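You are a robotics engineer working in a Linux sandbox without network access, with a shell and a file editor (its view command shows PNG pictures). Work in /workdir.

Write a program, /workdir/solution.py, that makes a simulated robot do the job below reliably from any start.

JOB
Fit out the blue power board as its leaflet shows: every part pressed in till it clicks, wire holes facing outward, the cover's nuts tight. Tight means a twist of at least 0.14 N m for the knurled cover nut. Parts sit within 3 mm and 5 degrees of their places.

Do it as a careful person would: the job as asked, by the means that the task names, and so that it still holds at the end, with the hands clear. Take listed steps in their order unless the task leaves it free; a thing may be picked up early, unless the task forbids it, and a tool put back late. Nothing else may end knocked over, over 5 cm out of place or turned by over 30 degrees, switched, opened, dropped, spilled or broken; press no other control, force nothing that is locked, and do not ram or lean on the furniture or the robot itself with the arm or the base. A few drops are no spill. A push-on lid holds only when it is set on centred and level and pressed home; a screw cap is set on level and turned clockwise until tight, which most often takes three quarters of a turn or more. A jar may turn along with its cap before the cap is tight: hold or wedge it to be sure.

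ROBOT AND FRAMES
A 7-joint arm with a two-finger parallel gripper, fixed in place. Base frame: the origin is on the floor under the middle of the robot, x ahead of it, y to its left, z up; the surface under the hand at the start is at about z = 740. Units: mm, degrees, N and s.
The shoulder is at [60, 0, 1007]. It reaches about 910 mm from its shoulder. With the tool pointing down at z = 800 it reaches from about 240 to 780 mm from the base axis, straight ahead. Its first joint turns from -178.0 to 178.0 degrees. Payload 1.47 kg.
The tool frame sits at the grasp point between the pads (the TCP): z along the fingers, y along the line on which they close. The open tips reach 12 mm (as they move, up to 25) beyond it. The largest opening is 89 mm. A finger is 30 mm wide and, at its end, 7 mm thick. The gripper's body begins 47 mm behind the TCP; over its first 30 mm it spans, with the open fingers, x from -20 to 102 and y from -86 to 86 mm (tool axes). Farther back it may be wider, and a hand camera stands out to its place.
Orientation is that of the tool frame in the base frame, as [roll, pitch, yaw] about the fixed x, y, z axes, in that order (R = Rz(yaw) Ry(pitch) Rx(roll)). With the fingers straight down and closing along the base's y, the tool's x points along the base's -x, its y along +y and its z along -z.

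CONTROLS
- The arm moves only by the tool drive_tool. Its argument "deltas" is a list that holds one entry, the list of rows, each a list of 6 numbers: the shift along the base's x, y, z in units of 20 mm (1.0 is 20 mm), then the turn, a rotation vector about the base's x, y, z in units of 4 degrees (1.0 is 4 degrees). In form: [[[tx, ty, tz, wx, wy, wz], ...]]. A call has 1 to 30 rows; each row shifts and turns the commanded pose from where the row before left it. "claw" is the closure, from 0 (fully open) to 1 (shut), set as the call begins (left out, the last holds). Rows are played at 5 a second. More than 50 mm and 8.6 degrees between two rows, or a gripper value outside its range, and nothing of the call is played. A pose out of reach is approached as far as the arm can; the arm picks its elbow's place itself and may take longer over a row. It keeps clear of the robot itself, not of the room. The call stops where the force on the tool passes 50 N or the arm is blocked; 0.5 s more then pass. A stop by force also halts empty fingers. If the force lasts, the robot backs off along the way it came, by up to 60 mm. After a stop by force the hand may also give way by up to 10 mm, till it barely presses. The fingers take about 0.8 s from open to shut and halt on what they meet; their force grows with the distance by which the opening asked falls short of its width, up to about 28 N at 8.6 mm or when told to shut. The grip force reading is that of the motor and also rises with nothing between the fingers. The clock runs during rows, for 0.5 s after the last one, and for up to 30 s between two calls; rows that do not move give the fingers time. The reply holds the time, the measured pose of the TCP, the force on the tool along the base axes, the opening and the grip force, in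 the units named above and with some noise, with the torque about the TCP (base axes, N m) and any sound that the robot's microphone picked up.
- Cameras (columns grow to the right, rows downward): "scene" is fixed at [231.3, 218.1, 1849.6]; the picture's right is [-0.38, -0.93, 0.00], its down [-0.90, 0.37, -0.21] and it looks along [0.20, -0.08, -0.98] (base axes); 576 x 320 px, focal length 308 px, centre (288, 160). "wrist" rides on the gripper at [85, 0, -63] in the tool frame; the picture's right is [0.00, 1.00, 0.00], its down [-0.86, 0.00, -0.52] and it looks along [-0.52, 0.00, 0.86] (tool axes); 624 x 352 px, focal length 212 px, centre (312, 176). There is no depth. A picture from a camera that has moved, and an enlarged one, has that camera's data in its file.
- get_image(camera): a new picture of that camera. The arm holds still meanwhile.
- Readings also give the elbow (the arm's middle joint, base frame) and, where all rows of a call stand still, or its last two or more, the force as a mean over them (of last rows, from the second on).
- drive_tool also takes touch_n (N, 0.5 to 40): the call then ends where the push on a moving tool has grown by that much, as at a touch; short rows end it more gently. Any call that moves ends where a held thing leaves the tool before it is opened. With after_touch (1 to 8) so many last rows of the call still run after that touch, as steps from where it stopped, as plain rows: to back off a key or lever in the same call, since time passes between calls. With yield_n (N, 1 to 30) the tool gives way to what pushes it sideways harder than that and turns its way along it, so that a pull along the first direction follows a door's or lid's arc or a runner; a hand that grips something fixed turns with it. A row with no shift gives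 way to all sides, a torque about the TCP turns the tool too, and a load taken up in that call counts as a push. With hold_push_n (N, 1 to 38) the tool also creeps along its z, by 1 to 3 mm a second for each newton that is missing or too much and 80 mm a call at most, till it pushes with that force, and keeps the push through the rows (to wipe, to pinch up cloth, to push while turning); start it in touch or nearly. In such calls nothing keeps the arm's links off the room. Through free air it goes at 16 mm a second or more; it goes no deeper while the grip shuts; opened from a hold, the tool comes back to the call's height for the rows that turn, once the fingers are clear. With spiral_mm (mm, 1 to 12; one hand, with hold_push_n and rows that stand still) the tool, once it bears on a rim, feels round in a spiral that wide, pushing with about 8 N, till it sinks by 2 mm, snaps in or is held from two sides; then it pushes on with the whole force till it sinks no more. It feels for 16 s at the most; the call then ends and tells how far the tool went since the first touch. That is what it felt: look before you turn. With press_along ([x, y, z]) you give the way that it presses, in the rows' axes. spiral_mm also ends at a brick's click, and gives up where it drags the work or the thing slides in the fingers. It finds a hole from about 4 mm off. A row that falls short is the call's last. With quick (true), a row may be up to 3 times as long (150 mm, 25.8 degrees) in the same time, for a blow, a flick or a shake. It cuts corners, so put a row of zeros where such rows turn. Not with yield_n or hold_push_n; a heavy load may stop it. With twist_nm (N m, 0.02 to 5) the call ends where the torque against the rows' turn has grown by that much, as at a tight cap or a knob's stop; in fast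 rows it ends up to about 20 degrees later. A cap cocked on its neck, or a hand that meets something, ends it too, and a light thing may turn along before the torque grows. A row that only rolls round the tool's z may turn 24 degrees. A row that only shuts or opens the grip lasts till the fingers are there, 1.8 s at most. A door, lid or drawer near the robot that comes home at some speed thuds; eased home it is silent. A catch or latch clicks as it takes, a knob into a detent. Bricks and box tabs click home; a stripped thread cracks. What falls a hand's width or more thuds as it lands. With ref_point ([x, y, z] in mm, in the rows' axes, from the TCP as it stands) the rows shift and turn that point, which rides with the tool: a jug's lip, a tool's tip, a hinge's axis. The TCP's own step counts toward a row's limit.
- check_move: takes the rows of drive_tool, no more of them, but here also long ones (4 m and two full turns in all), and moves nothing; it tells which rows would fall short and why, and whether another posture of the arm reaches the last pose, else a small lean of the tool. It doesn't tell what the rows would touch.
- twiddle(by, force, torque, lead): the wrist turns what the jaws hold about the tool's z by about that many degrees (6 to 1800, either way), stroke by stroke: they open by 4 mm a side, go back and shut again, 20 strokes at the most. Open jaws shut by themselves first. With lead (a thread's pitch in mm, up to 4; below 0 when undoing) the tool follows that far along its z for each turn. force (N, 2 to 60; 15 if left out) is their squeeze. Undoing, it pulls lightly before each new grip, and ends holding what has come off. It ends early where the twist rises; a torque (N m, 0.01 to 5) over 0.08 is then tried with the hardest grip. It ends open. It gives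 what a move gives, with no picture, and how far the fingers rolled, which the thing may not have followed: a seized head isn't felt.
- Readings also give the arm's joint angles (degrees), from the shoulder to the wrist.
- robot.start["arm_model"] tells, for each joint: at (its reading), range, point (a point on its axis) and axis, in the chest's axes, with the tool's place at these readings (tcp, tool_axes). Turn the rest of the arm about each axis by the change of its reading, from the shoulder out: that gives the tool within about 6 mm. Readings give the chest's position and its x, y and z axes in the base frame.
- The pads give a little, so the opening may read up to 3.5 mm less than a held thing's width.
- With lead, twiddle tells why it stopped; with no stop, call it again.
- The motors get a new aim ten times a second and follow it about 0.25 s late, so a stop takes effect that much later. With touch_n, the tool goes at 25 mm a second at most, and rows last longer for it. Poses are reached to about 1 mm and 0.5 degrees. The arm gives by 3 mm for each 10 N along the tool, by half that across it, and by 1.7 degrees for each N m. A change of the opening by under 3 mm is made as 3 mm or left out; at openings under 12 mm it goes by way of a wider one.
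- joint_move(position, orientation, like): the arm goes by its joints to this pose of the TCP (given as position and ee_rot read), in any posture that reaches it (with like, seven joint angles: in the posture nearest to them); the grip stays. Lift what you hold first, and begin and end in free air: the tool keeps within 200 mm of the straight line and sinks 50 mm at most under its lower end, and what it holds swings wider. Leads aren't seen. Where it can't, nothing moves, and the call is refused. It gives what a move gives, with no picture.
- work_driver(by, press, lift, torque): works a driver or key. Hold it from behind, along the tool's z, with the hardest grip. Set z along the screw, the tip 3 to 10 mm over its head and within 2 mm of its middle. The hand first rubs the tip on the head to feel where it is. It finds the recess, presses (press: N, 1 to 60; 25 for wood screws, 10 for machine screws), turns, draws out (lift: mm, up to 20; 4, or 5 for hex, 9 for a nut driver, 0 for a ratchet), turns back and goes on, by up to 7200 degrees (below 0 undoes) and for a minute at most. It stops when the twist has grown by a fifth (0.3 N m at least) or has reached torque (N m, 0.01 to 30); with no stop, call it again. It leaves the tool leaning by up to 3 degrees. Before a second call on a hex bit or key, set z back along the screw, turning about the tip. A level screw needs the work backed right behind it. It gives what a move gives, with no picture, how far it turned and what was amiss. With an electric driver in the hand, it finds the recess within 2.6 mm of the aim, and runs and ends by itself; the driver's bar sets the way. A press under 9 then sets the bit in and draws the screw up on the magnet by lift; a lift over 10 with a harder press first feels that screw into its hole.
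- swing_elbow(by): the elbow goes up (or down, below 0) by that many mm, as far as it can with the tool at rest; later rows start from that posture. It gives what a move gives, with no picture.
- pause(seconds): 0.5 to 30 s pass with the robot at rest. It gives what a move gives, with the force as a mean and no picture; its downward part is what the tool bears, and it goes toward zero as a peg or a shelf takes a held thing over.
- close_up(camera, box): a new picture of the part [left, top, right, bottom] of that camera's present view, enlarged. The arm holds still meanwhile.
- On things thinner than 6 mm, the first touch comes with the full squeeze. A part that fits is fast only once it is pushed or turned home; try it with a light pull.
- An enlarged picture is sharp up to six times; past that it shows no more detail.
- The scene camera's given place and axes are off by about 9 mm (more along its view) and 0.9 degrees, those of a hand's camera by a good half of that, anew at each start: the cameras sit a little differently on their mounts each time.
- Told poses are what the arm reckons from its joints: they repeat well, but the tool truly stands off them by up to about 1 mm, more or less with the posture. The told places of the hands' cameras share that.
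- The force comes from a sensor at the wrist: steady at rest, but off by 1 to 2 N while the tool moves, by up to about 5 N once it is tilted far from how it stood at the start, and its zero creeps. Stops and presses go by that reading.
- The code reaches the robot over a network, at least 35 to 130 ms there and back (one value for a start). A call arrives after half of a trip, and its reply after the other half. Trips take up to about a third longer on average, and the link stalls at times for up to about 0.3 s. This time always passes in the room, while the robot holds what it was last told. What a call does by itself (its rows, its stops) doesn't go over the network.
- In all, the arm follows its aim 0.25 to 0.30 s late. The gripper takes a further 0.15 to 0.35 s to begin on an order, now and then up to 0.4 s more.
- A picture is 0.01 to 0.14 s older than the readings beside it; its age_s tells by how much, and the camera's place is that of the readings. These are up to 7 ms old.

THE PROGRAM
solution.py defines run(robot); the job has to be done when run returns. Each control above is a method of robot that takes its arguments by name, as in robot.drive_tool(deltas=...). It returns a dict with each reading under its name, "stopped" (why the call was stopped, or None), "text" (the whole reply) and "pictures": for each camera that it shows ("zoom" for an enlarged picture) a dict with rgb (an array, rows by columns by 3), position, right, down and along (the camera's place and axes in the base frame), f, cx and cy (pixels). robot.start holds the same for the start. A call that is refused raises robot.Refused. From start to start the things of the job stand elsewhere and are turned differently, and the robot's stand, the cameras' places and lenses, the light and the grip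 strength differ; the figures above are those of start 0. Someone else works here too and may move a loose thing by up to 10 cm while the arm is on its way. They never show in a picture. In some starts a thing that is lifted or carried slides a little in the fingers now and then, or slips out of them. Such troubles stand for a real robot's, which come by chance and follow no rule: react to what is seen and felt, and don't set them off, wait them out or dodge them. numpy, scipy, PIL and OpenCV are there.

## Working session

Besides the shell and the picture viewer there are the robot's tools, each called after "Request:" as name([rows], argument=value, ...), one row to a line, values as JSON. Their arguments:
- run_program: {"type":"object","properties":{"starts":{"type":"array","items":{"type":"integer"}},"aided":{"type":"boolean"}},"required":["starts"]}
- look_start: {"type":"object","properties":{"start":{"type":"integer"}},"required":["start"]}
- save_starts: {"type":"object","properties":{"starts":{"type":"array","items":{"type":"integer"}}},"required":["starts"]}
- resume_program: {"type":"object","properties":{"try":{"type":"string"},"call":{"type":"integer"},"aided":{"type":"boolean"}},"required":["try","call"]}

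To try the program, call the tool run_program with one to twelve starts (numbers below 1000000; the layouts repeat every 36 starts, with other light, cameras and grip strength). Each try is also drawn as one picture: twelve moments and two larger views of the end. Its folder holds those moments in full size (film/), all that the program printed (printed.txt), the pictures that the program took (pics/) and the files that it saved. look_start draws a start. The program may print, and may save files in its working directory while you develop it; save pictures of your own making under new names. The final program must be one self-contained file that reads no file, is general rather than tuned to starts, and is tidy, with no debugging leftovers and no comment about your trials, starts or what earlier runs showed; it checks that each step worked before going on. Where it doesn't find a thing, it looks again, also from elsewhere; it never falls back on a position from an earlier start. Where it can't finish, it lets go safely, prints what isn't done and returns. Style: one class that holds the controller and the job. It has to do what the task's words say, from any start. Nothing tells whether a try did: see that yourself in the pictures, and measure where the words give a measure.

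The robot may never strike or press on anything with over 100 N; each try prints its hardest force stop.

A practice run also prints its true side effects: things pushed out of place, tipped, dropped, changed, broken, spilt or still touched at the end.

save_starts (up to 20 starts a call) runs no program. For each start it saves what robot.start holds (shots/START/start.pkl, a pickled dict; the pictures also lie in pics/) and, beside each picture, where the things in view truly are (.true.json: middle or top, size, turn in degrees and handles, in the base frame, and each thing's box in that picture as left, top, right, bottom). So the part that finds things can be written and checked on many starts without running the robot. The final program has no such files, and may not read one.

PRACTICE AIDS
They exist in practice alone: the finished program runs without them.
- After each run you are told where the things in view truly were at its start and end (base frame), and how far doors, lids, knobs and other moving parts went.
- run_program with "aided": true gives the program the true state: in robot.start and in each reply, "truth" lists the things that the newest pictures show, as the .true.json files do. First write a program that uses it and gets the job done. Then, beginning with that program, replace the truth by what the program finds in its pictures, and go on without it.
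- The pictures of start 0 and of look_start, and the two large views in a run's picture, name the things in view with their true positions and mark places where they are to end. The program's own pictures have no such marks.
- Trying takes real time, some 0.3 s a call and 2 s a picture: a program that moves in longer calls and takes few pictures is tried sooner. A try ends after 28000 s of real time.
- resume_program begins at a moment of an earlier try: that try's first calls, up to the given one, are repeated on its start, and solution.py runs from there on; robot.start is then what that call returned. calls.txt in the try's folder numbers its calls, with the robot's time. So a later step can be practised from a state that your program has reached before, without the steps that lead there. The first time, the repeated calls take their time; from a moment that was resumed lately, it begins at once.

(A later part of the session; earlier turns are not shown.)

```bash
cd /workdir; cat dev/src/f_arm.py dev/src/g_world.py dev/src/g_x_match.py
```

```text
# ---------------------------------------------------------------- the arm's kinematics

DOWN = np.diag([1.0, -1.0, -1.0])


def hand_down(yaw):
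    """The fingers straight down, with the camera toward that bearing."""
    return turn(Z * yaw) @ DOWN


def bearing_of(point):
    return np.degrees(np.arctan2(point[..., 1], point[..., 0]))


def wrapped(angle):
    return (angle + 180) % 360 - 180


def arm_record(start):
    model = start["arm_model"]
    chest = pose(start["chest position"], np.array(start["chest axes"], float).T)
    return Record(at=np.array(model["at"]), limits=np.array(model["range"]), points=carry(chest, model["point"]),
                  axes=unit(np.array(model["axis"]) @ chest[:3, :3].T),
                  tool=chest @ pose(model["tcp"], Rotation.from_matrix(np.array(model["tool_axes"]).T).as_matrix()))


def forward(arm, joints):
    """For rows of joint angles: the tool's poses, and each joint's point and axis."""
    frame, points, axes = np.tile(np.eye(4), (len(joints), 1, 1)), [], []
    for k in range(7):
        points.append(carry(frame, arm.points[k]))
        axes.append(frame[:, :3, :3] @ arm.axes[k])
        rotation = turn((joints[:, k, None] - arm.at[k]) * arm.axes[k])
        frame = frame @ pose(arm.points[k] - rotation @ arm.points[k], rotation)
    return frame @ arm.tool, np.stack(points, 1), np.stack(axes, 1)


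def postures(arm, tools):
    """Joint angles with the elbow up for these tool poses, and which of them the arm takes with ease."""
    wrist = tools[:, :3, 3] - 247 * tools[:, :3, 2]
    bearing = bearing_of(wrist)
    local = np.swapaxes(turn(Z * bearing[:, None]), 1, 2) @ tools[:, :3, :3]
    joints = np.tile([0.0, 0, 0, 125, 0, 55, 0], (len(tools), 1))
    joints[:, 0] = bearing
    joints[:, 6] = -np.degrees(np.arctan2(local[:, 1, 0] + local[:, 0, 1], local[:, 0, 0] - local[:, 1, 1]))
    freedom = np.array([1, 1, 0.02, 1, 0.6, 1, 1])
    for step in range(30):
        frame, points, axes = forward(arm, joints)
        twist = np.radians(turn_vector(tools[:, :3, :3] @ np.swapaxes(frame[:, :3, :3], 1, 2)))
        error = np.c_[tools[:, :3, 3] - frame[:, :3, 3], 200 * twist]
        if step == 29 or length(error).max() < 0.2:
            break
        rows = np.concatenate([np.cross(axes, frame[:, None, :3, 3] - points), 200 * axes], 2) * freedom[:, None]
        square = np.swapaxes(rows, 1, 2) @ rows + np.eye(6) * 150
        change = np.degrees(rows @ np.linalg.solve(square, error[..., None]))[..., 0] * freedom
        joints += change * np.minimum(1, 25 / (np.abs(change).max(1, keepdims=True) + 1e-9))
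        joints[:, 3] = np.maximum(joints[:, 3], 30)
    joints[:, 6] = wrapped(joints[:, 6])
    room = np.minimum(joints - arm.limits[:, 0], arm.limits[:, 1] - joints).min(1)
    return joints, (length(error) < 1.5) & (room > 5) & (np.abs(joints[:, 4]) < 110)


def bent_to(arm, joints, position):
    """The posture with the same wrist that has the TCP at this position."""
    joints = joints.copy()
    for _ in range(12):
        frame, points, axes = forward(arm, joints[None])
        rows = np.cross(axes[0], frame[0, :3, 3] - points[0])[[0, 1, 3]]
        change = np.linalg.solve(rows @ rows.T + np.eye(3) * 900, rows @ (position - frame[0, :3, 3]))
        joints[[0, 1, 3]] += np.clip(np.degrees(change), -15, 15)
        joints = np.clip(joints, arm.limits[:, 0] + 2, arm.limits[:, 1] - 2)
    return joints


def joint_route(arm, first, last, depth=3):
    """Postures that lead to the last one, so that the TCP keeps near an even arc round the base."""
    a, middle, b = forward(arm, np.array([first, (first + last) / 2, last]))[0][:, :3, 3]
    wanted = (a + b) / 2
    wanted[:2] *= (length(a[:2]) + length(b[:2])) / 2 / length(wanted[:2])
    if depth == 0 or length(middle - wanted) < 35 and middle[2] > wanted[2] - 12 and np.abs(last - first)[0] < 70:
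        return [last]
    via = bent_to(arm, (first + last) / 2, wanted)
    return joint_route(arm, first, via, depth - 1) + joint_route(arm, via, last, depth - 1)


def viewing_pose(mount, eye, point, yaw):
    """The tool's pose, with its camera side toward that bearing, that has the camera look at a point."""
    back = (eye - point) @ turn(Z * yaw)
    rotation = turn(Z * yaw) @ turn(Y * np.clip(np.degrees(np.arctan2(back[0], back[2])) - 26, -42, 45)) @ DOWN
    return pose(eye - rotation @ mount[:3, 3], rotation)


def survey_stations(aside):
    """Camera places and the points that they look at, to and fro over the table; aside is in degrees."""
    rings = [(340, 440, (-50, -25, 0, 25, 50)), (490, 500, (46, 23, 0, -23, -46)),
             (630, 560, (-45, -27, -9, 9, 27, 45)), (780, 600, (36, 18, 0, -18, -36))]
    for reach, stand, bearings in rings:
        for bearing in bearings:
            eye = turn(Z * (bearing + aside))[:, 0] * stand + Z * (TABLE + 335)
            eye[1] = np.clip(eye[1], -350, 350)
            yield eye, turn(Z * (bearing + aside))[:, 0] * reach + Z * TABLE, bearing + aside


# ---------------------------------------------------------------- the table seen from above

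CORNER, EXTENT = np.array([100.0, -720.0]), np.array([900.0, 1500.0])


def table_grid(cell, z):
    x, y = np.meshgrid(*[a + np.arange(0, b, cell) for a, b in zip(CORNER, EXTENT)], indexing="ij")
    return np.stack([x, y, np.full(x.shape, z)], -1).astype(np.float32)


def cells(heights, points):
    """The cells of a map of the table that these points lie over."""
    scale = heights.shape[0] / EXTENT[0]
    return tuple(np.clip(((points[..., k] - CORNER[k]) * scale + 0.5).astype(np.int32), 0, heights.shape[k] - 1)
                 for k in range(2))


def mosaic(views, feature, cell, z):
    """The mean over the views of a feature's image on the level z, and how many views see each cell."""
    grid, total, count = table_grid(cell, z), None, 0
    for view in views:
        pixels, depth = project(view, grid)
        seen = (depth > 20) & ((pixels > 2) & (pixels < view.size - 3)).all(-1) & (sample(open_mask(view).astype(np.uint8), pixels) > 0)
        rows, columns = np.flatnonzero(seen.any(1)), np.flatnonzero(seen.any(0))
        image = np.atleast_3d(feature(view).astype(np.float32))
        total = np.zeros(grid.shape[:2] + image.shape[2:], np.float32) if total is None else total
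        if seen.any():
            window = np.s_[rows[0]:rows[-1] + 1, columns[0]:columns[-1] + 1]
            values = [sample(image[..., k], pixels[window]) for k in range(image.shape[2])]
            total[window] += np.dstack(values) * seen[window][..., None]
        count = count + seen
    return total / np.maximum(count, 1).astype(np.float32)[..., None], count


def rectangles(image, cell, size, count):
    """The best places for a rectangle that is higher in this map than what lies around it."""
    side = int(length(image.shape)) | 1
    best, found = np.full(image.shape, -9, np.float32), []
    yaws = np.zeros(image.shape)
    inner = np.round(np.array(size) / cell / 2).astype(int) * 2 - 1
    outer = inner + 2 * int(round(9 / cell)) + 2
    for yaw in range(0, 180, 2):
        spin = turn(Z * -yaw)[:2, :2]
        warp = np.c_[spin, side // 2 - spin @ image.shape / 2]
        turned = cv2.warpAffine(image.T, warp, (side, side), borderMode=cv2.BORDER_REPLICATE)
        sums = [cv2.boxFilter(turned, -1, (int(a), int(b)), normalize=False) for a, b in (inner, inner + 2, outer)]
        score = sums[0] / inner.prod() - (sums[2] - sums[1]) / (outer.prod() - (inner + 2).prod())
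        score = cv2.warpAffine(score, warp, image.shape, flags=cv2.INTER_LINEAR | cv2.WARP_INVERSE_MAP).T
        yaws[score > best], best = yaw, np.maximum(best, score)
    for _ in range(count):
        i, j = np.unravel_index(np.argmax(best), best.shape)
        found.append((best[i, j], flat_pose(*(CORNER + np.array([i, j]) * cell), TABLE, yaws[i, j])))
        best[max(0, i - int(50 / cell)):i + int(50 / cell), max(0, j - int(50 / cell)):j + int(50 / cell)] = -9
    return found


def views_of(views, point, count, margin=15):
    """Those views that show a point best: near, and from different sides."""
    showing = [view for view in views if in_sight(view, point[None], margin)[0]]
    showing.sort(key=lambda view: project(view, point)[1] / view.f * (2 - unit(view.camera[:3, 3] - point)[2]))
    return showing[:count]


FLAT = (9, 9, 1, 0.5, 0.5, 9)


def likely_shifts(views, shape, frame, radius, count):
    """Tries all level shifts of a pose up to radius, and returns the poses that meet the most edges."""
    line = np.linspace(-radius, radius, 29)
    shifts, total = np.stack(np.meshgrid(line, line, [0.0], indexing="ij"), -1).reshape(-1, 3), 0
    for view in views:
        index, points, _ = seen_edges(shape, carry(inverse(frame), view.camera[:3, 3]))
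        points = carry(frame, points)
        good = np.flatnonzero(in_sight(view, points))
        good = good[::len(good) // 400 + 1]
        pixels, depth = project(view, points[good] + shifts[:, None])
        way = unit(project(view, points[good] + shape.tangent[index[good]] @ frame[:3, :3].T)[0] - project(view, points[good])[0])
        ridge, direction = ridges(view)
        blur = max(0.7, 0.5 * (line[1] - line[0]) * view.f / np.median(depth)) if len(good) else 1
        field = np.dstack([ridge * np.cos(direction), ridge * np.sin(direction)])
        field = sample(cv2.GaussianBlur(field, (0, 0), blur), pixels)
        total = total + np.sum(field * np.c_[way[:, 1] ** 2 - way[:, 0] ** 2, -2 * way[:, 0] * way[:, 1]], (1, 2))
    total = total.reshape(len(line), -1)
    tops = np.where(total >= ndimage.maximum_filter(total, 3), total, -np.inf).ravel()
    return shifted(frame, shifts[np.argsort(-tops)[:count]])


def fit_fixture(views, shape, frame, radius=14, spread=FLAT):
    """Fits the board or a tray near a pose: the best pose, and the share of its edges that show."""
    fits = [fit_shape(views, shape, start, (2, 1.5, 1.2, 1, 0.7, 0.5), spread, slack=0.7)
            for start in [frame, *likely_shifts(views, shape, frame, radius, 4)]]
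    frame, drift = max(fits, key=lambda fit: edge_support(views, shape, *fit)[0])
    return frame, edge_support(views, shape, frame, drift)[1]


def find_fixture(views, filled, cell, shape):
    """The pose of the board or of a tray, or None; filled is the map of what isn't bare table."""
    best, least = None, 0.3
    for contrast, guess in rectangles(filled, cell, shape.size, 4):
        near = views_of(views, guess[:3, 3], 4, -30)
        for yaw in (0, 180) * bool(near and contrast > 0.6):
            rough, _ = fit_shape(near, shape.plate, guess @ flat_pose(0, 0, 0, yaw), (8, 6, 4, 3, 2), FLAT)
            frame, share = fit_fixture(near, shape, rough, 10)
            if share > least:
                best, least = frame, share
    return best


def find_cover(views):
    """The cover's pose on the table, which looks a little warmer through it, or None."""
    maps, _ = mosaic(views, lambda view: np.dstack([view.tinge @ (1, -1) * view.bare, view.bare]), 3, TABLE + 9)
    clear = cv2.erode((maps[..., 1] > 0.9).astype(np.uint8), np.ones((3, 3), np.uint8))
    contrast, frame = rectangles((maps[..., 0] * clear).astype(np.float32), 3, (194, 36), 1)[0]
    return frame if contrast > 0.03 else None


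def carve(views):
    """Heights above the table, in cells of 4 mm, of all that is neither bare table nor a known thing."""
    for view in views:
        known = (view.backdrop > 0) & ((view.backdrop != tone_of(None)) | (length(view.chroma) < 0.45))
        view.clear = cv2.morphologyEx((view.bare | known).astype(np.uint8), cv2.MORPH_OPEN, np.ones((5, 5), np.uint8))
    levels = (2, 10, 20, 30, 45, 65, 100, 150, 500)
    heights = solid = None
    for level, above in zip(levels, levels[1:]):
        share, count = mosaic(views, lambda view: view.clear, 4, TABLE + level)
        closed = share[..., 0] * count < 0.5
        if heights is None:
            heights, solid, doubtful = np.zeros(closed.shape, np.float32), closed, share[..., 0] < 0.95
        solid = solid & closed
        heights[solid | closed & doubtful & (count > 0) & (level <= 30)] = above
    return heights


def bulky(heights):
    """Where a map of heights shows something far larger than any part."""
    labels, _ = ndimage.label(ndimage.binary_opening(heights > 0, np.ones((3, 3))))
    return (np.bincount(labels.ravel()) * 16 > 6000)[labels] & (labels > 0)


def peaks(image, shunned, least):
    """The highest places of a map with cells of 2 mm, as (value, point)."""
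    smooth = cv2.GaussianBlur(image, (0, 0), 2)
    tops = (smooth >= ndimage.maximum_filter(smooth, 7)) & (image > least) & ~shunned
    found = [(image[i, j], np.r_[CORNER + np.array([i, j]) * 2, TABLE + 8]) for i, j in np.argwhere(tops)]
    return sorted(found, key=lambda peak: -peak[0])


def signs_of(view, colour):
    """Where a part of this colour may be. On a backdrop like it, its sharp edges and bright marks tell."""
    masked = view.backdrop == tone_of(colour)
    if not masked.any():
        return likeness(view, colour)
    strange = cv2.erode(masked.astype(np.uint8), np.ones((9, 9), np.uint8)) > 0
    bright = strange & (view.colour[..., 0] > 2 * np.median(view.colour[masked][:, 0]) + 10)
    sharp = strange & (ridges(view)[0] > 0.6) & (cv2.dilate(view.explained, np.ones((5, 5), np.uint8)) == 0)
    marks = cv2.GaussianBlur((sharp + 3.0 * bright).astype(np.float32), (0, 0), 6)
    return np.where(masked, 0.75 * marks / (marks + 0.08), likeness(view, colour))


def add_changes(view, old):
    """Marks where a view differs from an older one from the same place."""
    pixels = np.mgrid[:view.size[1], :view.size[0]][::-1].transpose(1, 2, 0)
    before = np.log(sample(old.soft, project(old, on_level(view, pixels, TABLE + 10))[0]) + 10)
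    now, near = np.log(view.soft + 10), np.ones((5, 5), np.uint8)
    now -= np.median(now - before, (0, 1))
    changed = np.maximum(now - cv2.dilate(before, near), cv2.erode(before, near) - now).max(2) > 0.16
    view.changed = cv2.morphologyEx(changed.astype(np.uint8), cv2.MORPH_CLOSE, np.ones((9, 9), np.uint8))


def new_signs_of(view, colour):
    """Where something of this colour has come to lie since the older view."""
    return view.changed * np.minimum(1, 2 * likeness(view, colour))


def plausible(found):
    """Whether a match is good enough; on a backdrop of the part's own colour only edges tell."""
    vivid = found.fill > 0.62 and tone_of(found.colour) != tone_of(None)
    return found.score > 25 and found.fill > 0.38 and found.share > (0.2 if vivid else 0.3 if 0.62 < found.fill < 0.9 else 0.38)


def take_stock(views, missing, known, signs_in, least, shunned, ground):
    """Looks for the missing parts where their signs pass least, away from the known ones, and gives
    each that it finds its pose. Two maps tell where not to look, and how high a part may lie."""
    colours = sorted({part.colour for part in missing})
    maps, _ = mosaic(views, lambda view: np.dstack([signs_in(view, colour) for colour in colours]), 2, TABLE + 8)
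    maps = cv2.GaussianBlur(maps, (0, 0), 1.6).reshape(maps.shape)
    taken, scores, matches = [(part.shape, part.frame) for part in known], [], []
    for value, spot in peaks(maps.max(2), np.kron(shunned, np.ones((2, 2), bool)), least)[:10 + 3 * len(missing)]:
        near = views_of(views, spot + Z * 14, 4)
        spot[2] += min(50, ground[cells(ground, spot)])
        signs = dict(zip(colours, maps[tuple(((spot[:2] - CORNER) / 2).astype(int))]))
        kinds = {(id(part.shape), part.colour): part for part in missing if signs[part.colour] > 0.6 * value
                 and all(length(spot[:2] - place[:2]) > 15 for place in part.refuted)}
        if not near or not kinds or any(within(shape, frame, spot, 5) for shape, frame in taken):
            continue
        tried = {kind: match_part(near, part.shape, part.colour, spot,
                                  (spot[2] - TABLE) / 4 + 2 + part.shape.radius * (0.3 if value > 0.85 else 0.6), False) for kind, part in kinds.items()}
        best = max(tried.values(), key=lambda found: found.score)
        if best.fill > 0.3:
            best = max(best, match_part(near, best.shape, best.colour, carry(best.frame, best.shape.middle), 4), key=lambda found: found.score)
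        tried[id(best.shape), best.colour] = best
        if not plausible(best) or any(within(shape, frame, carry(best.frame, best.shape.middle), 2) for shape, frame in taken):
            continue
        taken.append((best.shape, best.frame))
        shade = shade_of(near, best)
        row = [tried.get((id(part.shape), part.colour)) for part in missing]
        scores.append([0 if found is None or found.score < 0.6 * best.score else
                       found.score * np.exp(-(colour_gap(shade, found.colour) / 0.3) ** 2) for found in row])
        matches.append(row)
    for i, j in zip(*linear_sum_assignment(np.reshape(scores, (-1, len(missing))), maximize=True)):
        if scores[i][j] > 5:
            missing[j].frame = matches[i][j].frame


def within(shape, frame, point, margin):
    local = carry(inverse(frame), point)
    return bool((local > shape.corners.min(0) - margin).all() and (local < shape.corners.max(0) + margin).all())


# ---------------------------------------------------------------- a close look at things

def same_place(fixture, frame):
    """Whether a new pose of the board or a tray is the old one; a tray's is taken either way round."""
    off, turned = gap(fixture.frame, frame)
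    return off < 5 and min(turned, 180 - turned) < 3


def over(fixture, point, reach):
    """Whether a point lies over the board or a tray, or within reach of it."""
    return (np.abs(carry(inverse(fixture.frame), point)[:2]) < np.array(fixture.shape.size) / 2 + reach).all()


def match_nearby(views, fixture):
    """The pose of the board or a tray from close views of a bit of it; None if it has moved far."""
    frame, drift = fit_shape(views, fixture.shape, fixture.frame, (2.5, 1.6, 1, 0.7, 0.5), (2, 2, 0.4, 0.2, 0.2, 0.7))
    if edge_support(views, fixture.shape, frame, drift)[1] < 0.43:
        return None
    return flat_pose(*frame[:2, 3], TABLE, yaw_of(frame))


def still_there(views, part, frame):
    near = views_of(views, carry(frame, part.shape.middle) + Z * 14, 4)
    if not near:
        return False
    found = refine(near, part.shape, part.colour, frame, spread=(3, 3, 1, 3, 3, 3))
    return plausible(found) and gap(found.frame, frame)[0] < 5


def leaning(frame):
    """Whether the buzzer leans on the table, on its rim and both pins."""
    return 20 < angle_between(frame[:3, 2], Z) < 38 and frame[2, 3] < TABLE + 7.5


def match_closely(views, part, spot):
    """A part's pose near a spot, or None."""
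    shape = part.shape
    found = refine(views, shape, part.colour, part.frame)
    for radius in (11, 26):
        found = max(found, match_part(views, shape, part.colour, spot, radius), key=lambda found: found.score)
        if found.share > 0.5 and found.fill > 0.5:
            break
    found = best_turn(views, found)
    found = refine(views, shape, part.colour, found.frame, 1.2)
    if shape is BUZZER and leaning(found.frame):
        axis = found.frame[:3, 2]
        pins = unit(np.cross(axis, Z))
        found.frame = pose(found.frame[:3, 3], np.c_[pins, np.cross(axis, pins), axis])
    return found if found.share > 0.3 and found.fill > 0.4 and found.score > 20 else None


def true_identity(views, part, found, others):
    """Which of the parts that look alike a found one is, and its match as that one."""
    best = part, found
    if any(part.shape is shape for shape in TERMINALS.values()):
        for other in others:
            more = (other.shape.body[1, 0] - part.shape.body[1, 0]) * (other.colour == part.colour)
            for way in (-1, 1) * bool(1 < abs(more) < 6):
                rival = refine(views, other.shape, other.colour, found.frame @ pose(X * way * more))
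                if rival.score > best[1].score + 8:
                    best = other, rival
        return best
    shade = shade_of(views, found)
    alike = [other for other in others if other.shape is part.shape]
    return min(alike, key=lambda other: colour_gap(shade, other.colour) - 0.15 * (other is part)), found


def match_cover(views, frame):
    """The cover's pose on the table, or None."""
    fits = [fit_shape(views, COVER, frame @ flat_pose(x, y, 0, yaw), (4, 3, 2, 1.2, 0.8), (5, 5, 0.3, 0.2, 0.2, 5))
            for x, y, yaw in ((0, 0, 0), (4, 0, 0), (-4, 0, 0), (0, 3, 0), (0, -3, 0), (0, 0, 3), (0, 0, -3))]
    frame, drift = max(fits, key=lambda fit: edge_support(views, COVER, *fit)[0])
    share = edge_support(views, COVER, frame, drift)[1]
    return Record(frame=frame, share=share) if share > 0.15 else None


def last_change(view, part):
    """The level shift and turn of a part that a view from the grasp's posture shows; None if it is gone."""
    shape, middle = part.shape, carry(part.frame, part.shape.middle)
    frame, _ = fit_shape([view], shape, part.frame, (2.5, 1.6, 1, 0.7, 0.5), (1.5, 1.5, 0.3, 0.7, 0.7, 2))
    if shape is COVER:
        return np.eye(4) if edge_support([view], shape, frame)[1] > 0.1 else None
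    found = rate([view], shape, part.colour, frame, np.zeros((1, 3)))
    way = (carry(frame, shape.middle) - middle) * (1, 1, 0)
    if found.share < (0.45 if 0 < found.fill < 0.35 else 0.2) or length(way) > 3.5:
        return None
    spin = turn(Z * turn_vector(frame[:3, :3] @ part.frame[:3, :3].T)[2] * (not shape.radial))
    return pose(middle + way - spin @ middle, spin)


def match_held(views, shape, held, downs):
    """A held part's pose in the tool's frame, and the share of its edges that show. If it was carried
    with these ways down, it may well have slid along them. It is taken to have slid otherwise, or to have
    turned in the fingers, only where that explains the edges clearly better."""
    tool, pivot, fits, plain = views[0].tool, carry(held, shape.middle), [], 0
    ways = unit(np.array(downs or [-tool[2, :3]]) * (1, 0, 1))
    nudges = [0 * Z, 1.2 * Z, -2.5 * Z, -2.5 * X, 2.5 * X]
    slides = [way * far for way in ways for far in (2, 4, 6, 8.5)]
    tilts = [Y * tilt for tilt in ((0, -3, 3) if shape is COVER else (0, -5, 5, -11, 11, -22, 22))]
    skews = [unit(axis) * skew for axis in (X, Z, X + Z, X - Z) for skew in (-6, 6, -13, 13)]
    for spins, shifts in ((tilts, nudges + slides), (skews, nudges)):
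        for spin, slide in product(spins, shifts):
            sway = 3 if spin[0] or spin[2] else 0.8
            spread = (0.7 + 2 * (shape is COVER), sway / 2, 0.7, sway, 3 if spin.any() else 0.4, sway)
            start = tool @ pose(pivot + slide, turn(spin)) @ pose(-pivot) @ held
            frame, _ = fit_shape(views, shape, start, (2, 1.4, 1, 0.7, 0.5, 0.4), spread, tool[:3, :3], 0.05)
            share, way = edge_support(views, shape, frame)[1], carry(inverse(tool) @ frame, shape.middle) - pivot
            astray = length(way - ways * np.maximum(0, ways @ way)[:, None]).min()
            doubt = 0.012 * length(way) + (0.04 if downs else 0.008) * astray
            if spin.any():
                doubt += 0.02 if shape is COVER else 0.2 * plain + 0.003 * gap(frame, tool @ held)[1]
            else:
                plain = max(plain, share)
            fits.append((share - doubt, inverse(tool) @ frame, share))
        if shape is COVER or max(fit[0] for fit in fits) > 0.55:
            break
    return max(fits, key=lambda fit: fit[0])[1:]


def match_board(views, known):
    """The board's pose near a known one, and the share of its edges that show; the last view is wide."""
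    fits = []
    for start in (known, *likely_shifts(views[-1:], BOARD, known, 10, 4)):
        frame, _ = fit_shape(views, BOARD, start, (2.5, 1.6, 1, 0.7, 0.5), (1.5, 1.5, 0.4, 0.2, 0.2, 1.5), slack=0.05)
        fits.append((flat_pose(*frame[:3, 3], yaw_of(frame)), edge_support(views, BOARD, frame)[1]))
    return max(fits, key=lambda fit: fit[1] - 0.012 * gap(fit[0], known)[0])


def sharpen_board(views, frame):
    """The board's pose as the first view has it, near a pose that the others bear out."""
    frame, drift = fit_shape(views, BOARD, frame, (1.6, 1, 0.7, 0.5), (1, 1, 0.4, 0.2, 0.2, 1), slack=0.25)
    return flat_pose(*(frame[:3, 3] + drift[0]), yaw_of(frame))


def match_seated(view, shape, seat):
    """A part's pose against its seat, or None if it isn't in it."""
    fits = [fit_shape([view], shape, shifted(seat, Z * up), (2, 1.5, 1, 0.7, 0.5), (0.3, 0.3, 4, 2, 2, 2))[0] for up in (0, 3, 6)]
    frame = max(fits, key=lambda frame: edge_support([view], shape, frame)[0])
    return inverse(seat) @ frame if edge_support([view], shape, frame)[1] > 0.25 else None
```

```bash
cd /workdir; cat dev/src/h_plan.py
```

```text
# ---------------------------------------------------------------- what stands in the way

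def skin(shape):
    """Points all over a shape, with the space about its pins and the lead-ins of its sockets."""
    if not hasattr(shape, "skin"):
        boxes = shape.boxes.copy()
        boxes[:, 1, 2] = np.maximum(boxes[:, 1, 2], 0)
        if hasattr(shape, "plate"):
            boxes[:, 0, 2] = boxes[:, 1, 2] = boxes[:, 1, 2] + 0.7 * (boxes[:, 1, 2] > 10)
        shape.skin = np.vstack([box_points(box, 0.7) for box in boxes])
    return shape.skin


def widened(heights, reach):
    return cv2.dilate(heights, cv2.getStructuringElement(cv2.MORPH_ELLIPSE, (2 * reach + 1,) * 2))


def footprint(things, margin):
    """Where these things stand, in cells of 4 mm."""
    mask = np.zeros((EXTENT / 4).astype(int), np.uint8)
    for thing in things:
        mask[cells(mask, carry(thing.frame, skin(thing.shape)))] = 1
    return widened(mask, margin // 4) > 0


def strangers(heights, things):
    """What of the carved heights is no known thing's fringe. What has no back to be seen is the
    leaflet, which leans away, or a wall; the rest is low kit."""
    solid = (heights > 0) & ~footprint(things, 8) & (bulky(heights) | ~footprint(things, 16))
    solid = ndimage.binary_opening(solid, np.ones((3, 3)))
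    closed = ndimage.binary_closing(np.pad(solid, 4, mode="edge"), np.ones((7, 7)))[4:-4, 4:-4]
    behind = np.cumsum(np.logical_and.accumulate(closed[::-1], 0)[::-1], 0)
    beside = np.logical_and.accumulate(closed[:, ::-1], 1)[:, ::-1] & (table_grid(4, 0)[..., 1] > 450)
    heights = np.where(behind, 8 + 8.5 * behind, np.minimum(heights, 36) * solid)
    return np.where(beside, 600, heights).astype(np.float32)


def out_of_bounds(foreign):
    """Where no part is looked for: deep in the leaflet or a wall, and in or beyond other kit."""
    kit = (foreign > 0) & (foreign <= 36) & (table_grid(4, 0)[..., 1] < 0)
    kit = ndimage.binary_opening(ndimage.binary_closing(kit, np.ones((3, 3))), np.ones((15, 15)))
    beyond = np.logical_or.accumulate(kit[:, ::-1], 1)[:, ::-1]
    return ndimage.binary_erosion(beyond | (foreign > 36), iterations=3, border_value=1)


def make_terrain(things, foreign):
    """Heights above the table: as they are, and widened for fingers, hand and arm to keep away by."""
    grid = table_grid(4, TABLE)
    before = (grid[..., 0] < 290) & (np.abs(grid[..., 1]) < 450) & bulky(foreign)
    fine = np.roll(np.kron(foreign * ~before, np.ones((4, 4), np.float32)), (-2, -2), (0, 1))
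    for thing in things:
        points = carry(thing.frame, skin(thing.shape))
        np.maximum.at(fine, cells(fine, points), (points[:, 2] - TABLE).astype(np.float32))
    coarse = widened(fine, 2)[::4, ::4].copy()
    low = np.where(fine > 60, -widened(-fine, 7), fine)  # fingertips find room under the leaflet's edge
    return Record(fine=fine, snug=widened(low, 1), roomy=widened(fine, 4), wide=widened(coarse, 4),
                  arm=widened(coarse, 15), room=4 * ndimage.distance_transform_edt((coarse == 0) & ~before),
                  inland=4 * ndimage.distance_transform_edt(foreign == 0))


def clearance(heights, points):
    """How high the lowest of these points (the last axis but one) is above a map of heights."""
    return (points[..., 2] - TABLE - heights[cells(heights, points)]).min(-1)


def hand_room(terrain, tools, openings, fingers="snug"):
    """How high the hand is above what is under it, at any of these openings."""
    room = np.inf
    for opening in openings:
        tips, rest = hand_points(round(opening))
        room = np.minimum(room, clearance(getattr(terrain, fingers), carry(tools, tips)))
    return np.minimum(room, clearance(terrain.roomy, carry(tools, rest)) - 2.5)


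def reachable(arm, terrain, tools):
    """The postures for these tool poses, and which of them the arm can take clear of everything."""
    joints, good = postures(arm, tools)
    return joints, good & (arm_room(arm, terrain, joints) > 0)


def arm_room(arm, terrain, joints):
    points = forward(arm, joints)[1]
    forearm = points[:, 5, None] + np.linspace(0, 1, 5)[:, None] * (points[:, 3] - points[:, 5])[:, None]
    return clearance(terrain.arm, forearm) - 60


# ---------------------------------------------------------------- grasps

FIT, STAND, LAY, FETCH = range(4)
STEEPEST, PAD = 67.5, 15.0
RISKY = 8  # a grasp that costs more is put off till the part has been shoved into the open


def bearing_spots(shape, frame, closing):
    """Points of a part's body that the pads may bear on, and the width of a patch of them all."""
    low, high = shape.body
    way = closing @ frame[:3, :3]
    if shape.radial and abs(way[2]) < 0.5:
        return np.linspace(Z * low[2], Z * high[2], 25), high[2] - low[2]
    across = np.argmax(np.abs(way))
    if shape is MODULE and across == 1:
        low, high = shape.boxes[0]
    steps = (np.mgrid[:9, :9].reshape(2, -1).T - 4) / 9 * (0.5 if across == 2 else 1)
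    spots = np.insert(steps, across, 0, 1) * (high - low)
    return spots + (low + high) / 2, np.sqrt(np.prod(np.delete(np.ptp(spots, axis=0), across))) * 9 / 8


def jaw_options(part):
    """Ways to close the jaws on a part: the direction, the part's pose once they have squared it,
    the corners that they have to span, and a cost."""
    shape, frame = part.shape, part.frame
    body, middle = box_corners(shape.body), carry(frame, shape.body.mean(0))
    if shape.radial:
        level = unit(np.cross(frame[:3, 2], Z + 0.001 * X))
        for angle in range(0, 180, 15):
            closing = turn(frame[:3, 2] * angle) @ level
            if abs(closing[2]) < 0.55:
                yield closing, frame, shape.hulls[0], 3 * abs(closing[2])
    for k in (2,) if shape.radial else (1,) if shape is COVER else (0, 1, 2):
        axis, corners, cost = frame[:3, k], shape.corners if k == 2 else body, 5.0 * (k == 2)
        slope = abs(90 - angle_between(axis, Z))
        if 3 < slope < 42:
            yield axis, frame, corners, cost + slope / 25
        for skew in (0, -14, 14, -28, 28)[:1 if shape is COVER else 5] * bool(slope < 25):
            closing = turn(Z * skew) @ unit(axis * (1, 1, 0))
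            spin = aligning(axis, closing)
            yield (closing, pose(middle - spin @ middle, spin) @ frame, corners,
                   cost + (slope > 3) * (0.5 + slope / 30) + abs(skew) / 3.5)


def grasp_rotations(closing, axis):
    """The tool's rotations with its jaws along closing, and the way up between its pads."""
    up = unit(Z - closing * closing[2])
    side = np.cross(closing, up)
    along = np.degrees(np.arctan2(axis @ side, axis @ up))
    backs = [np.cos(a) * up + np.sin(a) * side for a in np.radians(np.r_[-67, -60:61:7.5, 67, -64, 64, along])]
    return up, side, np.array([np.c_[np.cross(back, jaws), jaws, -back] for back in backs
                               if angle_between(back, Z) < STEEPEST for jaws in (closing, -closing)])


@lru_cache(maxsize=256)
def hand_corners(opening):
    return np.vstack([box_corners(box) for box in list(hand_boxes(opening)) + HAND_REAR])


def resting_ways(shape, held, width):
    """How a part can be put down from these holds, which differ by shifts only: the purpose, the side
    that is then up, their costs, and from which of them the hand gets it near enough to the table."""
    sides = [X, -X, unit(X - Z), unit(-X - Z)] if shape is FUSE else [X, -X, Y, -Y]
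    if shape.radial:
        sides = [unit(-held[0, 2, :3] * (1, 1, 0) + 1e-6 * X)]
    corners = hand_corners(round(width))
    for purpose, up in [(STAND, Z)] * shape.stands + [(LAY, side) for side in sides] + [(FETCH, -Z)]:
        way = held[0, :3, :3] @ up
        tilt = angle_between(way, -Z)
        if tilt < STEEPEST + 2 and abs(way[1]) < 0.3:
            room = (corners @ way - 2.5 * (corners[:, 2] < -20)).min() - held[:, :3, 3] @ way - (shape.corners @ up).min()
            fall = np.maximum(0, 1.2 * (purpose == STAND) - room)
            cost = 4.5 * purpose + max(0, tilt - 30) / 12 + fall / 2 + (-0.9 < up[2] < 0)
            yield purpose, up, cost, fall < (11 if purpose == LAY else 0.5)


def upright(shape, held):
    """Whether a hold is square, and lets the hand stand steeply enough to fit the part from above."""
    square = abs(held[1, 2]) < 0.08 and (shape.radial or np.abs(held[1, :2]).max() > 0.993)
    return square and angle_between(held[:3, 2], -Z) < (36 if shape.pins else 13)


def grasps_of(part, arm, terrain):
    """The ways to take a part that seem clear of the terrain, in bundles that differ by shifts only."""
    shape = part.shape
    for closing, squared, corners, cost in jaw_options(part):
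        reach = carry(part.frame, corners) @ closing
        width, centre = np.ptp(carry(squared, corners) @ closing), carry(squared, shape.body.mean(0))
        centre = centre + closing * ((reach.min() + reach.max()) / 2 - centre @ closing)
        spots, patch = bearing_spots(shape, squared, closing)
        spots, tip = carry(squared, spots), tip_of(width)
        up, side, rotations = grasp_rotations(closing, squared[:3, 2])
        within_reach = reachable(arm, terrain, pose(centre - rotations[:, :, 2] * tip, rotations))[1]
        top, depths = (spots @ up).max(), np.array([4.5, 7.5, 10, 13, 17, 21.0])
        sag = width / 2 * abs(part.frame[:3, :3] @ (closing @ squared[:3, :3]) @ up)
        offsets = np.arange(-16, 16.1, 1 if shape is FUSE else 2)
        for rotation in rotations[within_reach]:
            drop = PAD * abs(rotation[:, 0] @ up)
            deepest = pose(centre + offsets[:, None] * side + up * (top - depths[-1] + drop - centre @ up)
                           - rotation[:, 2] * tip, rotation)
            for play, fingers, dear in ((10, "roomy", 0), (9, "snug", 0.8), (4.5, "snug", 2.0)):
                opening = np.ptp(reach) + play
                lift = (0.6 - hand_room(terrain, deepest, (width, opening), fingers)) / up[2]
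                lifts = np.maximum(lift[:, None], depths[-1] - depths)
                tools = shifted(deepest[:, None], lifts[..., None] * up)
                local = (spots - up * sag - tools[..., None, :3, 3]) @ rotation
                inset = 2.5 if len(spots) == 25 else 0
                borne = (np.abs(local[..., 0]) < PAD - inset) & (local[..., 2] < tip - 0.3 - inset * drop / PAD)
                size = patch * borne.mean(-1) ** (1 if inset else 0.5)
                aside = np.abs(np.sum(borne * (local[..., 0] - local[..., 0].mean(-1, keepdims=True)), -1)
                               / np.maximum(borne.sum(-1), 1))
                costs = (cost + dear + 14 / np.maximum(size, 0.1) + 3 * np.maximum(0, 4.4 - size) + 0.08 * aside
                         + 0.02 * np.abs(local[..., 0].mean(-1)) + 0.5 * (lift[:, None] > lifts - 0.1)
                         + max(0, angle_between(rotation[:, 2], -Z) - 58) / 16)
                fresh = np.diff(lifts, prepend=99) < -0.5
                good = (size > 3.2) & fresh & (local[..., 2].min(-1) > tip - 36)
                if good.any():
                    yield Record(tools=tools[good], costs=costs[good], squared=squared, width=width,
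                                 span=np.ptp(reach), opening=opening, up=up, fingers=fingers)
                if lift.min() < 1:
                    break


def seats_of(part, board):
    """The poses in which a part is fitted."""
    yaws = range(0, 360, 30 if part.shape is NUT else part.shape.alike)
    return np.array([board.frame @ part.seat @ flat_pose(0, 0, 0, yaw) for yaw in yaws])


def cheapest(arm, terrain, joints, tools, costs, count=150):
    """The index of the tool pose that costs least, the way there included, among those within reach."""
    order = np.argsort(costs)
    for first in range(0, min(len(order), 6 * count), count):
        batch = order[first:first + count]
        there, good = reachable(arm, terrain, np.concatenate([tools[batch], shifted(tools[batch], Z * 60)]))
        good = good.reshape(2, -1).all(0)
        if good.any():
            total = costs[batch] + np.abs(there[:len(batch)] - joints).max(1) / 120 + strain(arm, there[:len(batch)])
            return batch[np.argmin(np.where(good, total, np.inf))]
    return None


def strain(arm, joints):
    """A cost for postures near the ends of the joints' ranges."""
    return np.maximum(0, 1 - np.minimum(joints - arm.limits[:, 0], arm.limits[:, 1] - joints).min(1) / 20)


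def fitting_costs(scene, part, held, width, grace=0.0):
    """For each way that a part may sit (rows) and each of these holds: a cost, which grows with how far
    the hand keeps the part from its seat, and is infinite where the socket wouldn't catch it."""
    shape, tools = part.shape, seats_of(part, scene.fixtures[0])[:, None] @ inverse(held)
    short = -hand_room(scene.terrain, tools, (width, width + 5))
    costs = 1.0 * (hand_room(scene.terrain, shifted(tools, Z * shape.caught), (width + 6,), "roomy") < 0)
    tilt = angle_between(held[:, :3, 2], -Z)
    if shape.pins:
        return np.where(short < shape.caught + grace, costs + tilt / 14 + 0.5 * np.maximum(0, short + 1), np.inf)
    tips = carry(inverse(held), [(side * PAD, 0, tip_of(width)) for side in (-1, 1)])
    return np.where((short < 6) & (tips[..., 2].min(-1) > 1.8 - grace), costs + tilt / 3, np.inf)


def seat_for(scene, part, held, width, grace=0.0):
    """The pose in which to fit a part that is held so, or None."""
    if not upright(part.shape, held):
        return None
    frames, costs = seats_of(part, scene.fixtures[0]), fitting_costs(scene, part, held[None], width, grace)[:, 0]
    good = np.isfinite(costs)
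    best = cheapest(scene.arm, scene.terrain, scene.joints, shifted(frames[good], Z * 6) @ inverse(held), costs[good])
    return None if best is None else frames[good][best]


def free_spots(scene, count=24):
    """Places on the bare table with room about them, each with a cost; near ones are better."""
    grid, terrain = table_grid(4, TABLE), scene.terrain
    costs = np.maximum(0, 105 - terrain.room) / 25 + np.maximum(0, 130 - terrain.inland) / 50 + 99 * (terrain.room < 36)
    costs += np.abs(length(grid[..., :2]) - 470) / 60
    for end in (scene.fixtures[0].frame, forward(scene.arm, scene.joints[None])[0][0]):
        costs += length(grid[..., :2] - end[:2, 3]) / 350
    spots = []
    for _ in range(count):
        best = np.unravel_index(np.argmin(costs), costs.shape)
        spots.append((grid[best].astype(float), costs[best]))
        costs[length(grid - grid[best]) < 45] = 999
    return [spot for spot in spots if spot[1] < 99]


def next_grasps(shape, frames, up, tilt):
    """For a part at rest with this side up: tool poses, so far off the vertical, that would right it."""
    centres, tools = carry(frames, shape.body.mean(0)), []
    centres[:, 2] = np.maximum(TABLE + 1, centres[:, 2] - 5)
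    for way in [Z] if abs(up[2]) < 0.8 else [X, -X, Y, -Y]:
        outward = frames[:, :3, :3] @ way
        rotations = turn(Z * bearing_of(-outward)[:, None]) @ turn(Y * -tilt) @ DOWN
        tools.append(pose(centres + rotations @ (PAD + 0.7, 0, -25), rotations))
    return np.stack(tools, 1)


def place_for(scene, shape, held, width, up):
    """The pose in which to set a held part down on the table with this side up, or None."""
    terrain = scene.terrain
    rest = pose(Z * -(shape.corners @ up).min(), aligning(up, Z) if up[2] > -0.99 else turn(X * 180))
    rest[:2, 3] -= carry(rest, shape.middle)[:2]
    places = [(flat_pose(*spot, yaw) @ rest, cost) for spot, cost in free_spots(scene) for yaw in range(0, 360, 20)]
    if not places:
        return None
    frames, costs = map(np.array, zip(*places))
    lift = np.maximum(0, -hand_room(terrain, frames @ inverse(held), (width, width + 10), "roomy"))
    lift += 99 * (clearance(terrain.wide, carry(frames, skin(shape)[::len(skin(shape)) // 200])) < -0.5)
    good = lift < min(lift.min(), 13) + 0.5
    frames, costs = shifted(frames, lift[:, None] * Z)[good], costs[good]
    if up[2] < 0.5 and good.any():
        strains = 0
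        for tilt in (60, 67):
            ahead = next_grasps(shape, frames, up, tilt).reshape(-1, 4, 4)
            joints, fine = reachable(scene.arm, terrain, ahead)
            fine &= reachable(scene.arm, terrain, shifted(ahead, Z * 70))[1]
            fine &= hand_room(terrain, ahead, (shape.radius * 2 + 10,), "roomy") > 0
            strains = strains + np.where(fine, 3 * strain(scene.arm, joints), 8).reshape(len(frames), -1)
        costs += strains.min(1)
    best = cheapest(scene.arm, terrain, scene.joints, frames @ inverse(held), costs)
    return None if best is None else frames[best]


def choose_grasp(scene, part, to_fit=True):
    """The grasp that brings a part nearest to being fitted, or None."""
    shape, choices = part.shape, []
    for bundle in grasps_of(part, scene.arm, scene.terrain):
        held = inverse(bundle.tools) @ bundle.squared
        risks = bundle.costs + sum(3.0 for failed in part.failed if gap(failed, bundle.tools[0])[1] < 25)
        ways = list(resting_ways(shape, held, bundle.width))
        if to_fit and upright(shape, held[0]):
            costs = fitting_costs(scene, part, held, bundle.width)
            if np.isfinite(costs).any():
                tools = shifted(seats_of(part, scene.fixtures[0]), Z * 20) @ inverse(held[0])
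                cost = costs[reachable(scene.arm, scene.terrain, tools)[1]].min(0, initial=np.inf)
                ways.append((FIT, Z, cost + gap(bundle.squared, part.frame)[1] / 3, np.isfinite(cost)))
        for purpose, _, cost, good in ways:
            total = risks + cost + 2 * part.aims.count(purpose) + (risks > RISKY) * 2 * risks
            best = np.flatnonzero(good)[np.argsort(total[good])][:3]
            choices += [(total[k], purpose, bundle, bundle.tools[k], held[k], risks[k]) for k in best]
    for cost, purpose, bundle, tool, held, risk in sorted(choices, key=lambda choice: choice[0])[:600]:
        path = shifted(tool, np.array([0, 6, 12, 24, 40])[:, None] * bundle.up)
        if (hand_room(scene.terrain, path, (bundle.opening,), bundle.fingers).min() > 0
                and reachable(scene.arm, scene.terrain, path[::4])[1].all()
                and (purpose != FIT or seat_for(scene, part, held, bundle.width) is not None)):
            return Record(tool=tool, held=held, purpose=purpose, cost=cost, risk=risk, width=bundle.width,
                          span=bundle.span, opening=bundle.opening, up=bundle.up)
    return None


def roomier_ways(terrain, part, least):
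    """Level shifts that take a part toward where it has at least so much more room, each with its worth."""
    shape = part.shape
    points = carry(part.frame, skin(shape)[::len(skin(shape)) // 300])
    middle, floor = carry(part.frame, shape.body.mean(0)), points[:, 2].min() - TABLE
    points[:, :2] += 0.22 * (middle - points)[:, :2]
    walls, ledge = (-widened(-terrain.fine, reach) for reach in (1, 5))
    room = np.minimum(ndimage.distance_transform_edt(terrain.snug < max(0, floor) + 3), shape.radius + 14)
    spans = np.arange(0, 130, 4.0)
    for way in turn(Z * np.arange(0, 360, 15)[:, None])[:, :, 0]:
        above = clearance(walls, points + spans[:, None, None] * way)
        ends = middle + spans[:, None] * way
        inland = terrain.inland[cells(terrain.inland, ends)]
        free = np.logical_and.accumulate((above > min(0, above[0]) - 1) & (inland >= min(inland[0], 45)))
        worth = room[cells(room, ends)] - spans / 16 - np.maximum(0, length(ends[:, :2]) - 740) / 4
        worth[1:] -= 5 * np.logical_or.accumulate(ledge[cells(ledge, ends[1:])] < floor - 3)
        best = 3 + np.argmax(np.where(free, worth, -np.inf)[3:])
        if free[best] and worth[best] > worth[0] + least:
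            yield worth[best], way * min(spans[best], 70)
            if spans[best] > 44:
                yield worth[best] - 4, way * 36


def choose_shove(scene, part, least):
    """How to shove a part into the open with one finger of the open hand, which is rolled so that the
    other finger stays high: the pose to begin in, the hand's way and the part's; or None."""
    terrain, shape, choices = scene.terrain, part.shape, []
    points, middle = carry(part.frame, skin(shape)), carry(part.frame, shape.body.mean(0))
    top, crowded = points[length(points[:, :2] - middle[:2]) < 6, 2].max(), Record(**vars(terrain))
    crowded.snug = terrain.snug.copy()
    for spread in sphere_points(14) * (1.8, 1.8, 0):
        np.maximum.at(crowded.snug, cells(crowded.snug, points + spread), (points[:, 2] - TABLE).astype(np.float32))
    holds = [(yaw, tilt, edge, side) for yaw in range(0, 360, 30) for side in (-1, 1)
             for tilt, edge in ((0, 0), (0, 12), (0, -12), (18, -15), (-18, 15), (38, -15), (-38, 15))]
    yaws, tilts, edges, sides = np.array(holds).T
    leaning_hands = turn(Z * yaws[:, None]) @ DOWN @ turn(X * 10 * sides[:, None]) @ turn(Y * tilts[:, None])
    tips = np.c_[edges, sides * (WIDEST / 2 + 3.5), np.full(len(holds), tip_of(WIDEST))]
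    fitting = (leaning_hands[:, 0, 2] > -0.4) & (leaning_hands[:, 0, 2] < 0.2)
    for worth, way in sorted(roomier_ways(terrain, part, least), key=lambda pair: -pair[0]):
        if len(choices) > 400:
            break
        hands, along = turn(Z * bearing_of(way)) @ leaning_hands[fitting], unit(way)
        rear = ((middle - points) @ along).max()
        for back in (5, 8, 13, 21):
            tools = pose(middle - along * (rear + back) - np.einsum("nij,nj->ni", hands, tips[fitting]), hands)
            path = shifted(tools[:, None], np.linspace(0, 1, 15)[:, None] * (way + along * back))
            lift = 0.5 - np.minimum(hand_room(crowded, tools, (WIDEST,)), hand_room(terrain, path, (WIDEST,)).min(1))
            bite = np.minimum(top - middle[2] - lift, 6)
            costs = 1.5 * (6 - bite) - 3 * np.abs(along @ hands)[:, 1] + np.abs(edges[fitting]) / 10 + back / 8 - worth / 3
            choices += [(costs[k], shifted(tools[k], Z * lift[k]), way + along * (back - 3), way)
                        for k in np.flatnonzero(bite > 2.2)]
    for _, tool, stroke, way in sorted(choices, key=lambda choice: choice[0])[:300]:
        if reachable(scene.arm, terrain, shifted(tool, np.array([Z * 60, Z * 0, stroke])))[1].all():
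            return Record(tool=tool, stroke=stroke, way=way)
    return None


def on_support(shape, frame, terrain):
    """A pose that was seen to sink into the table or a tray's floor, or to float just over it, put onto it."""
    corners = carry(frame, np.vstack(shape.hulls + [shape.corners[shape.corners[:, 2] < 0]]))
    floor = TABLE + np.minimum(-widened(-terrain.fine, 3)[cells(terrain.fine, corners)], TRAY_TOP)
    sunk = (floor - corners[:, 2]).max()
    return shifted(frame, Z * sunk * (sunk > -1.2))


# ---------------------------------------------------------------- viewpoints and routes

def in_the_open(terrain, tools, opening, load=None):
    """How high the hand, and the points of what it carries, are above all that is near them."""
    points = hand_points(round(opening))[1][::2]
    points = np.vstack([points, hand_corners(round(opening))] + ([] if load is None else [load]))
    return clearance(terrain.wide, carry(tools, points))


def viewpoints(scene, mount, point, radius, distance, count):
    """Tool poses from which the camera sees a ball about a point from different sides."""
    ways = np.array([turn(Z * azimuth) @ turn(Y * polar)[:, 2] for polar in (12, 32, 46) for azimuth in range(0, 360, 30)])
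    spans = np.arange(radius, distance, 3.0)
    hidden_by = -clearance(scene.terrain.snug, point + spans[:, None] * ways[:, None])
    tools, looks, costs = [], [], []
    for way, blocked in zip(ways, hidden_by):
        for yaw in (0, 60, -60, 120, -120, 180):
            for far in (1, 1.3):
                tool = viewing_pose(mount, point + way * distance * far, point, bearing_of(point) + yaw)
                x, y, z = carry(inverse(tool @ mount), point)
                eyes = carry(inverse(tool), point + 0.8 * radius * sphere_points(12))
                if abs(x) < 0.75 * z and -0.6 * z < y < 0.3 * z and not hidden(eyes, mount[:3, 3], hand_boxes(88.8)).any():
                    tools.append(tool), looks.append(way)
                    costs.append(np.clip(blocked + 3, 0, 9) / 3 + 3 * (far - 1) + abs(x / z) / 2)
    tools, looks, costs = map(np.array, (tools, looks, costs))
    joints, good = reachable(scene.arm, scene.terrain, tools)
    good &= in_the_open(scene.terrain, tools, 88.8) > 25
    chosen, last, spread = [], scene.joints, np.full(len(tools), 48.0)
    for _ in range(count * good.any()):
        total = costs + strain(scene.arm, joints) + np.abs(joints - last).max(1) / 130 - spread / 12
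        best = np.argmin(np.where(good, total - (not chosen) * (looks[:, 2] < 0.9), np.inf))
        chosen.append(tools[best])
        last, spread = joints[best], np.minimum(spread, angle_between(looks, looks[best]))
    return chosen


def way_out(scene, tool, opening, load, height):
    """Tool poses that lead up to a height and then away from tall things, ending in the open."""
    above = shifted(tool, Z * max(0, TABLE + height - carry(tool, np.vstack([hand_corners(round(opening)), load]))[:, 2].min()))
    inward = unit((np.array([430, 0, 0]) - above[:3, 3]) * (1, 1, 0))
    tries = shifted(above, np.array([inward * far + Z * up for far in (0, 25, 50, 90, 140) for up in (0, 30)]))
    room = np.minimum(in_the_open(scene.terrain, tries, opening, load) - 15, 0) - 99 * ~reachable(scene.arm, scene.terrain, tries)[1]
    return [above, tries[np.argmax(room)]]


def route_to(scene, target, opening, load):
    """Postures that lead from the arm's present one to a pose in the open, clear of everything."""
    arm, last, best = scene.arm, postures(scene.arm, target[None])[0][0], (-np.inf, None)
    ends = forward(arm, np.array([scene.joints, last]))[0][:, :3, 3]
    for inward, up in ((0, 0), (40, 50), (100, 120), (170, 220)):
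        stops = [bent_to(arm, joints, end * np.r_[[max(1 - inward / length(end[:2]), min(1, 380 / length(end[:2])))] * 2, 1] + Z * up)
                 for joints, end in zip((scene.joints, last), ends)] * bool(up)
        route = [scene.joints]
        for stop in stops + [last]:
            route += joint_route(arm, route[-1], stop)
        path = np.vstack([np.linspace(a, b, int(np.abs(b - a).max() / 4) + 2) for a, b in zip(route, route[1:])])
        room = min(in_the_open(scene.terrain, forward(arm, path)[0], opening, load).min(), arm_room(arm, scene.terrain, path).min() + 20)
        best = max(best, (room, route[1:]), key=lambda pair: pair[0])
        if room > 10:
            break
    return best[1]
```

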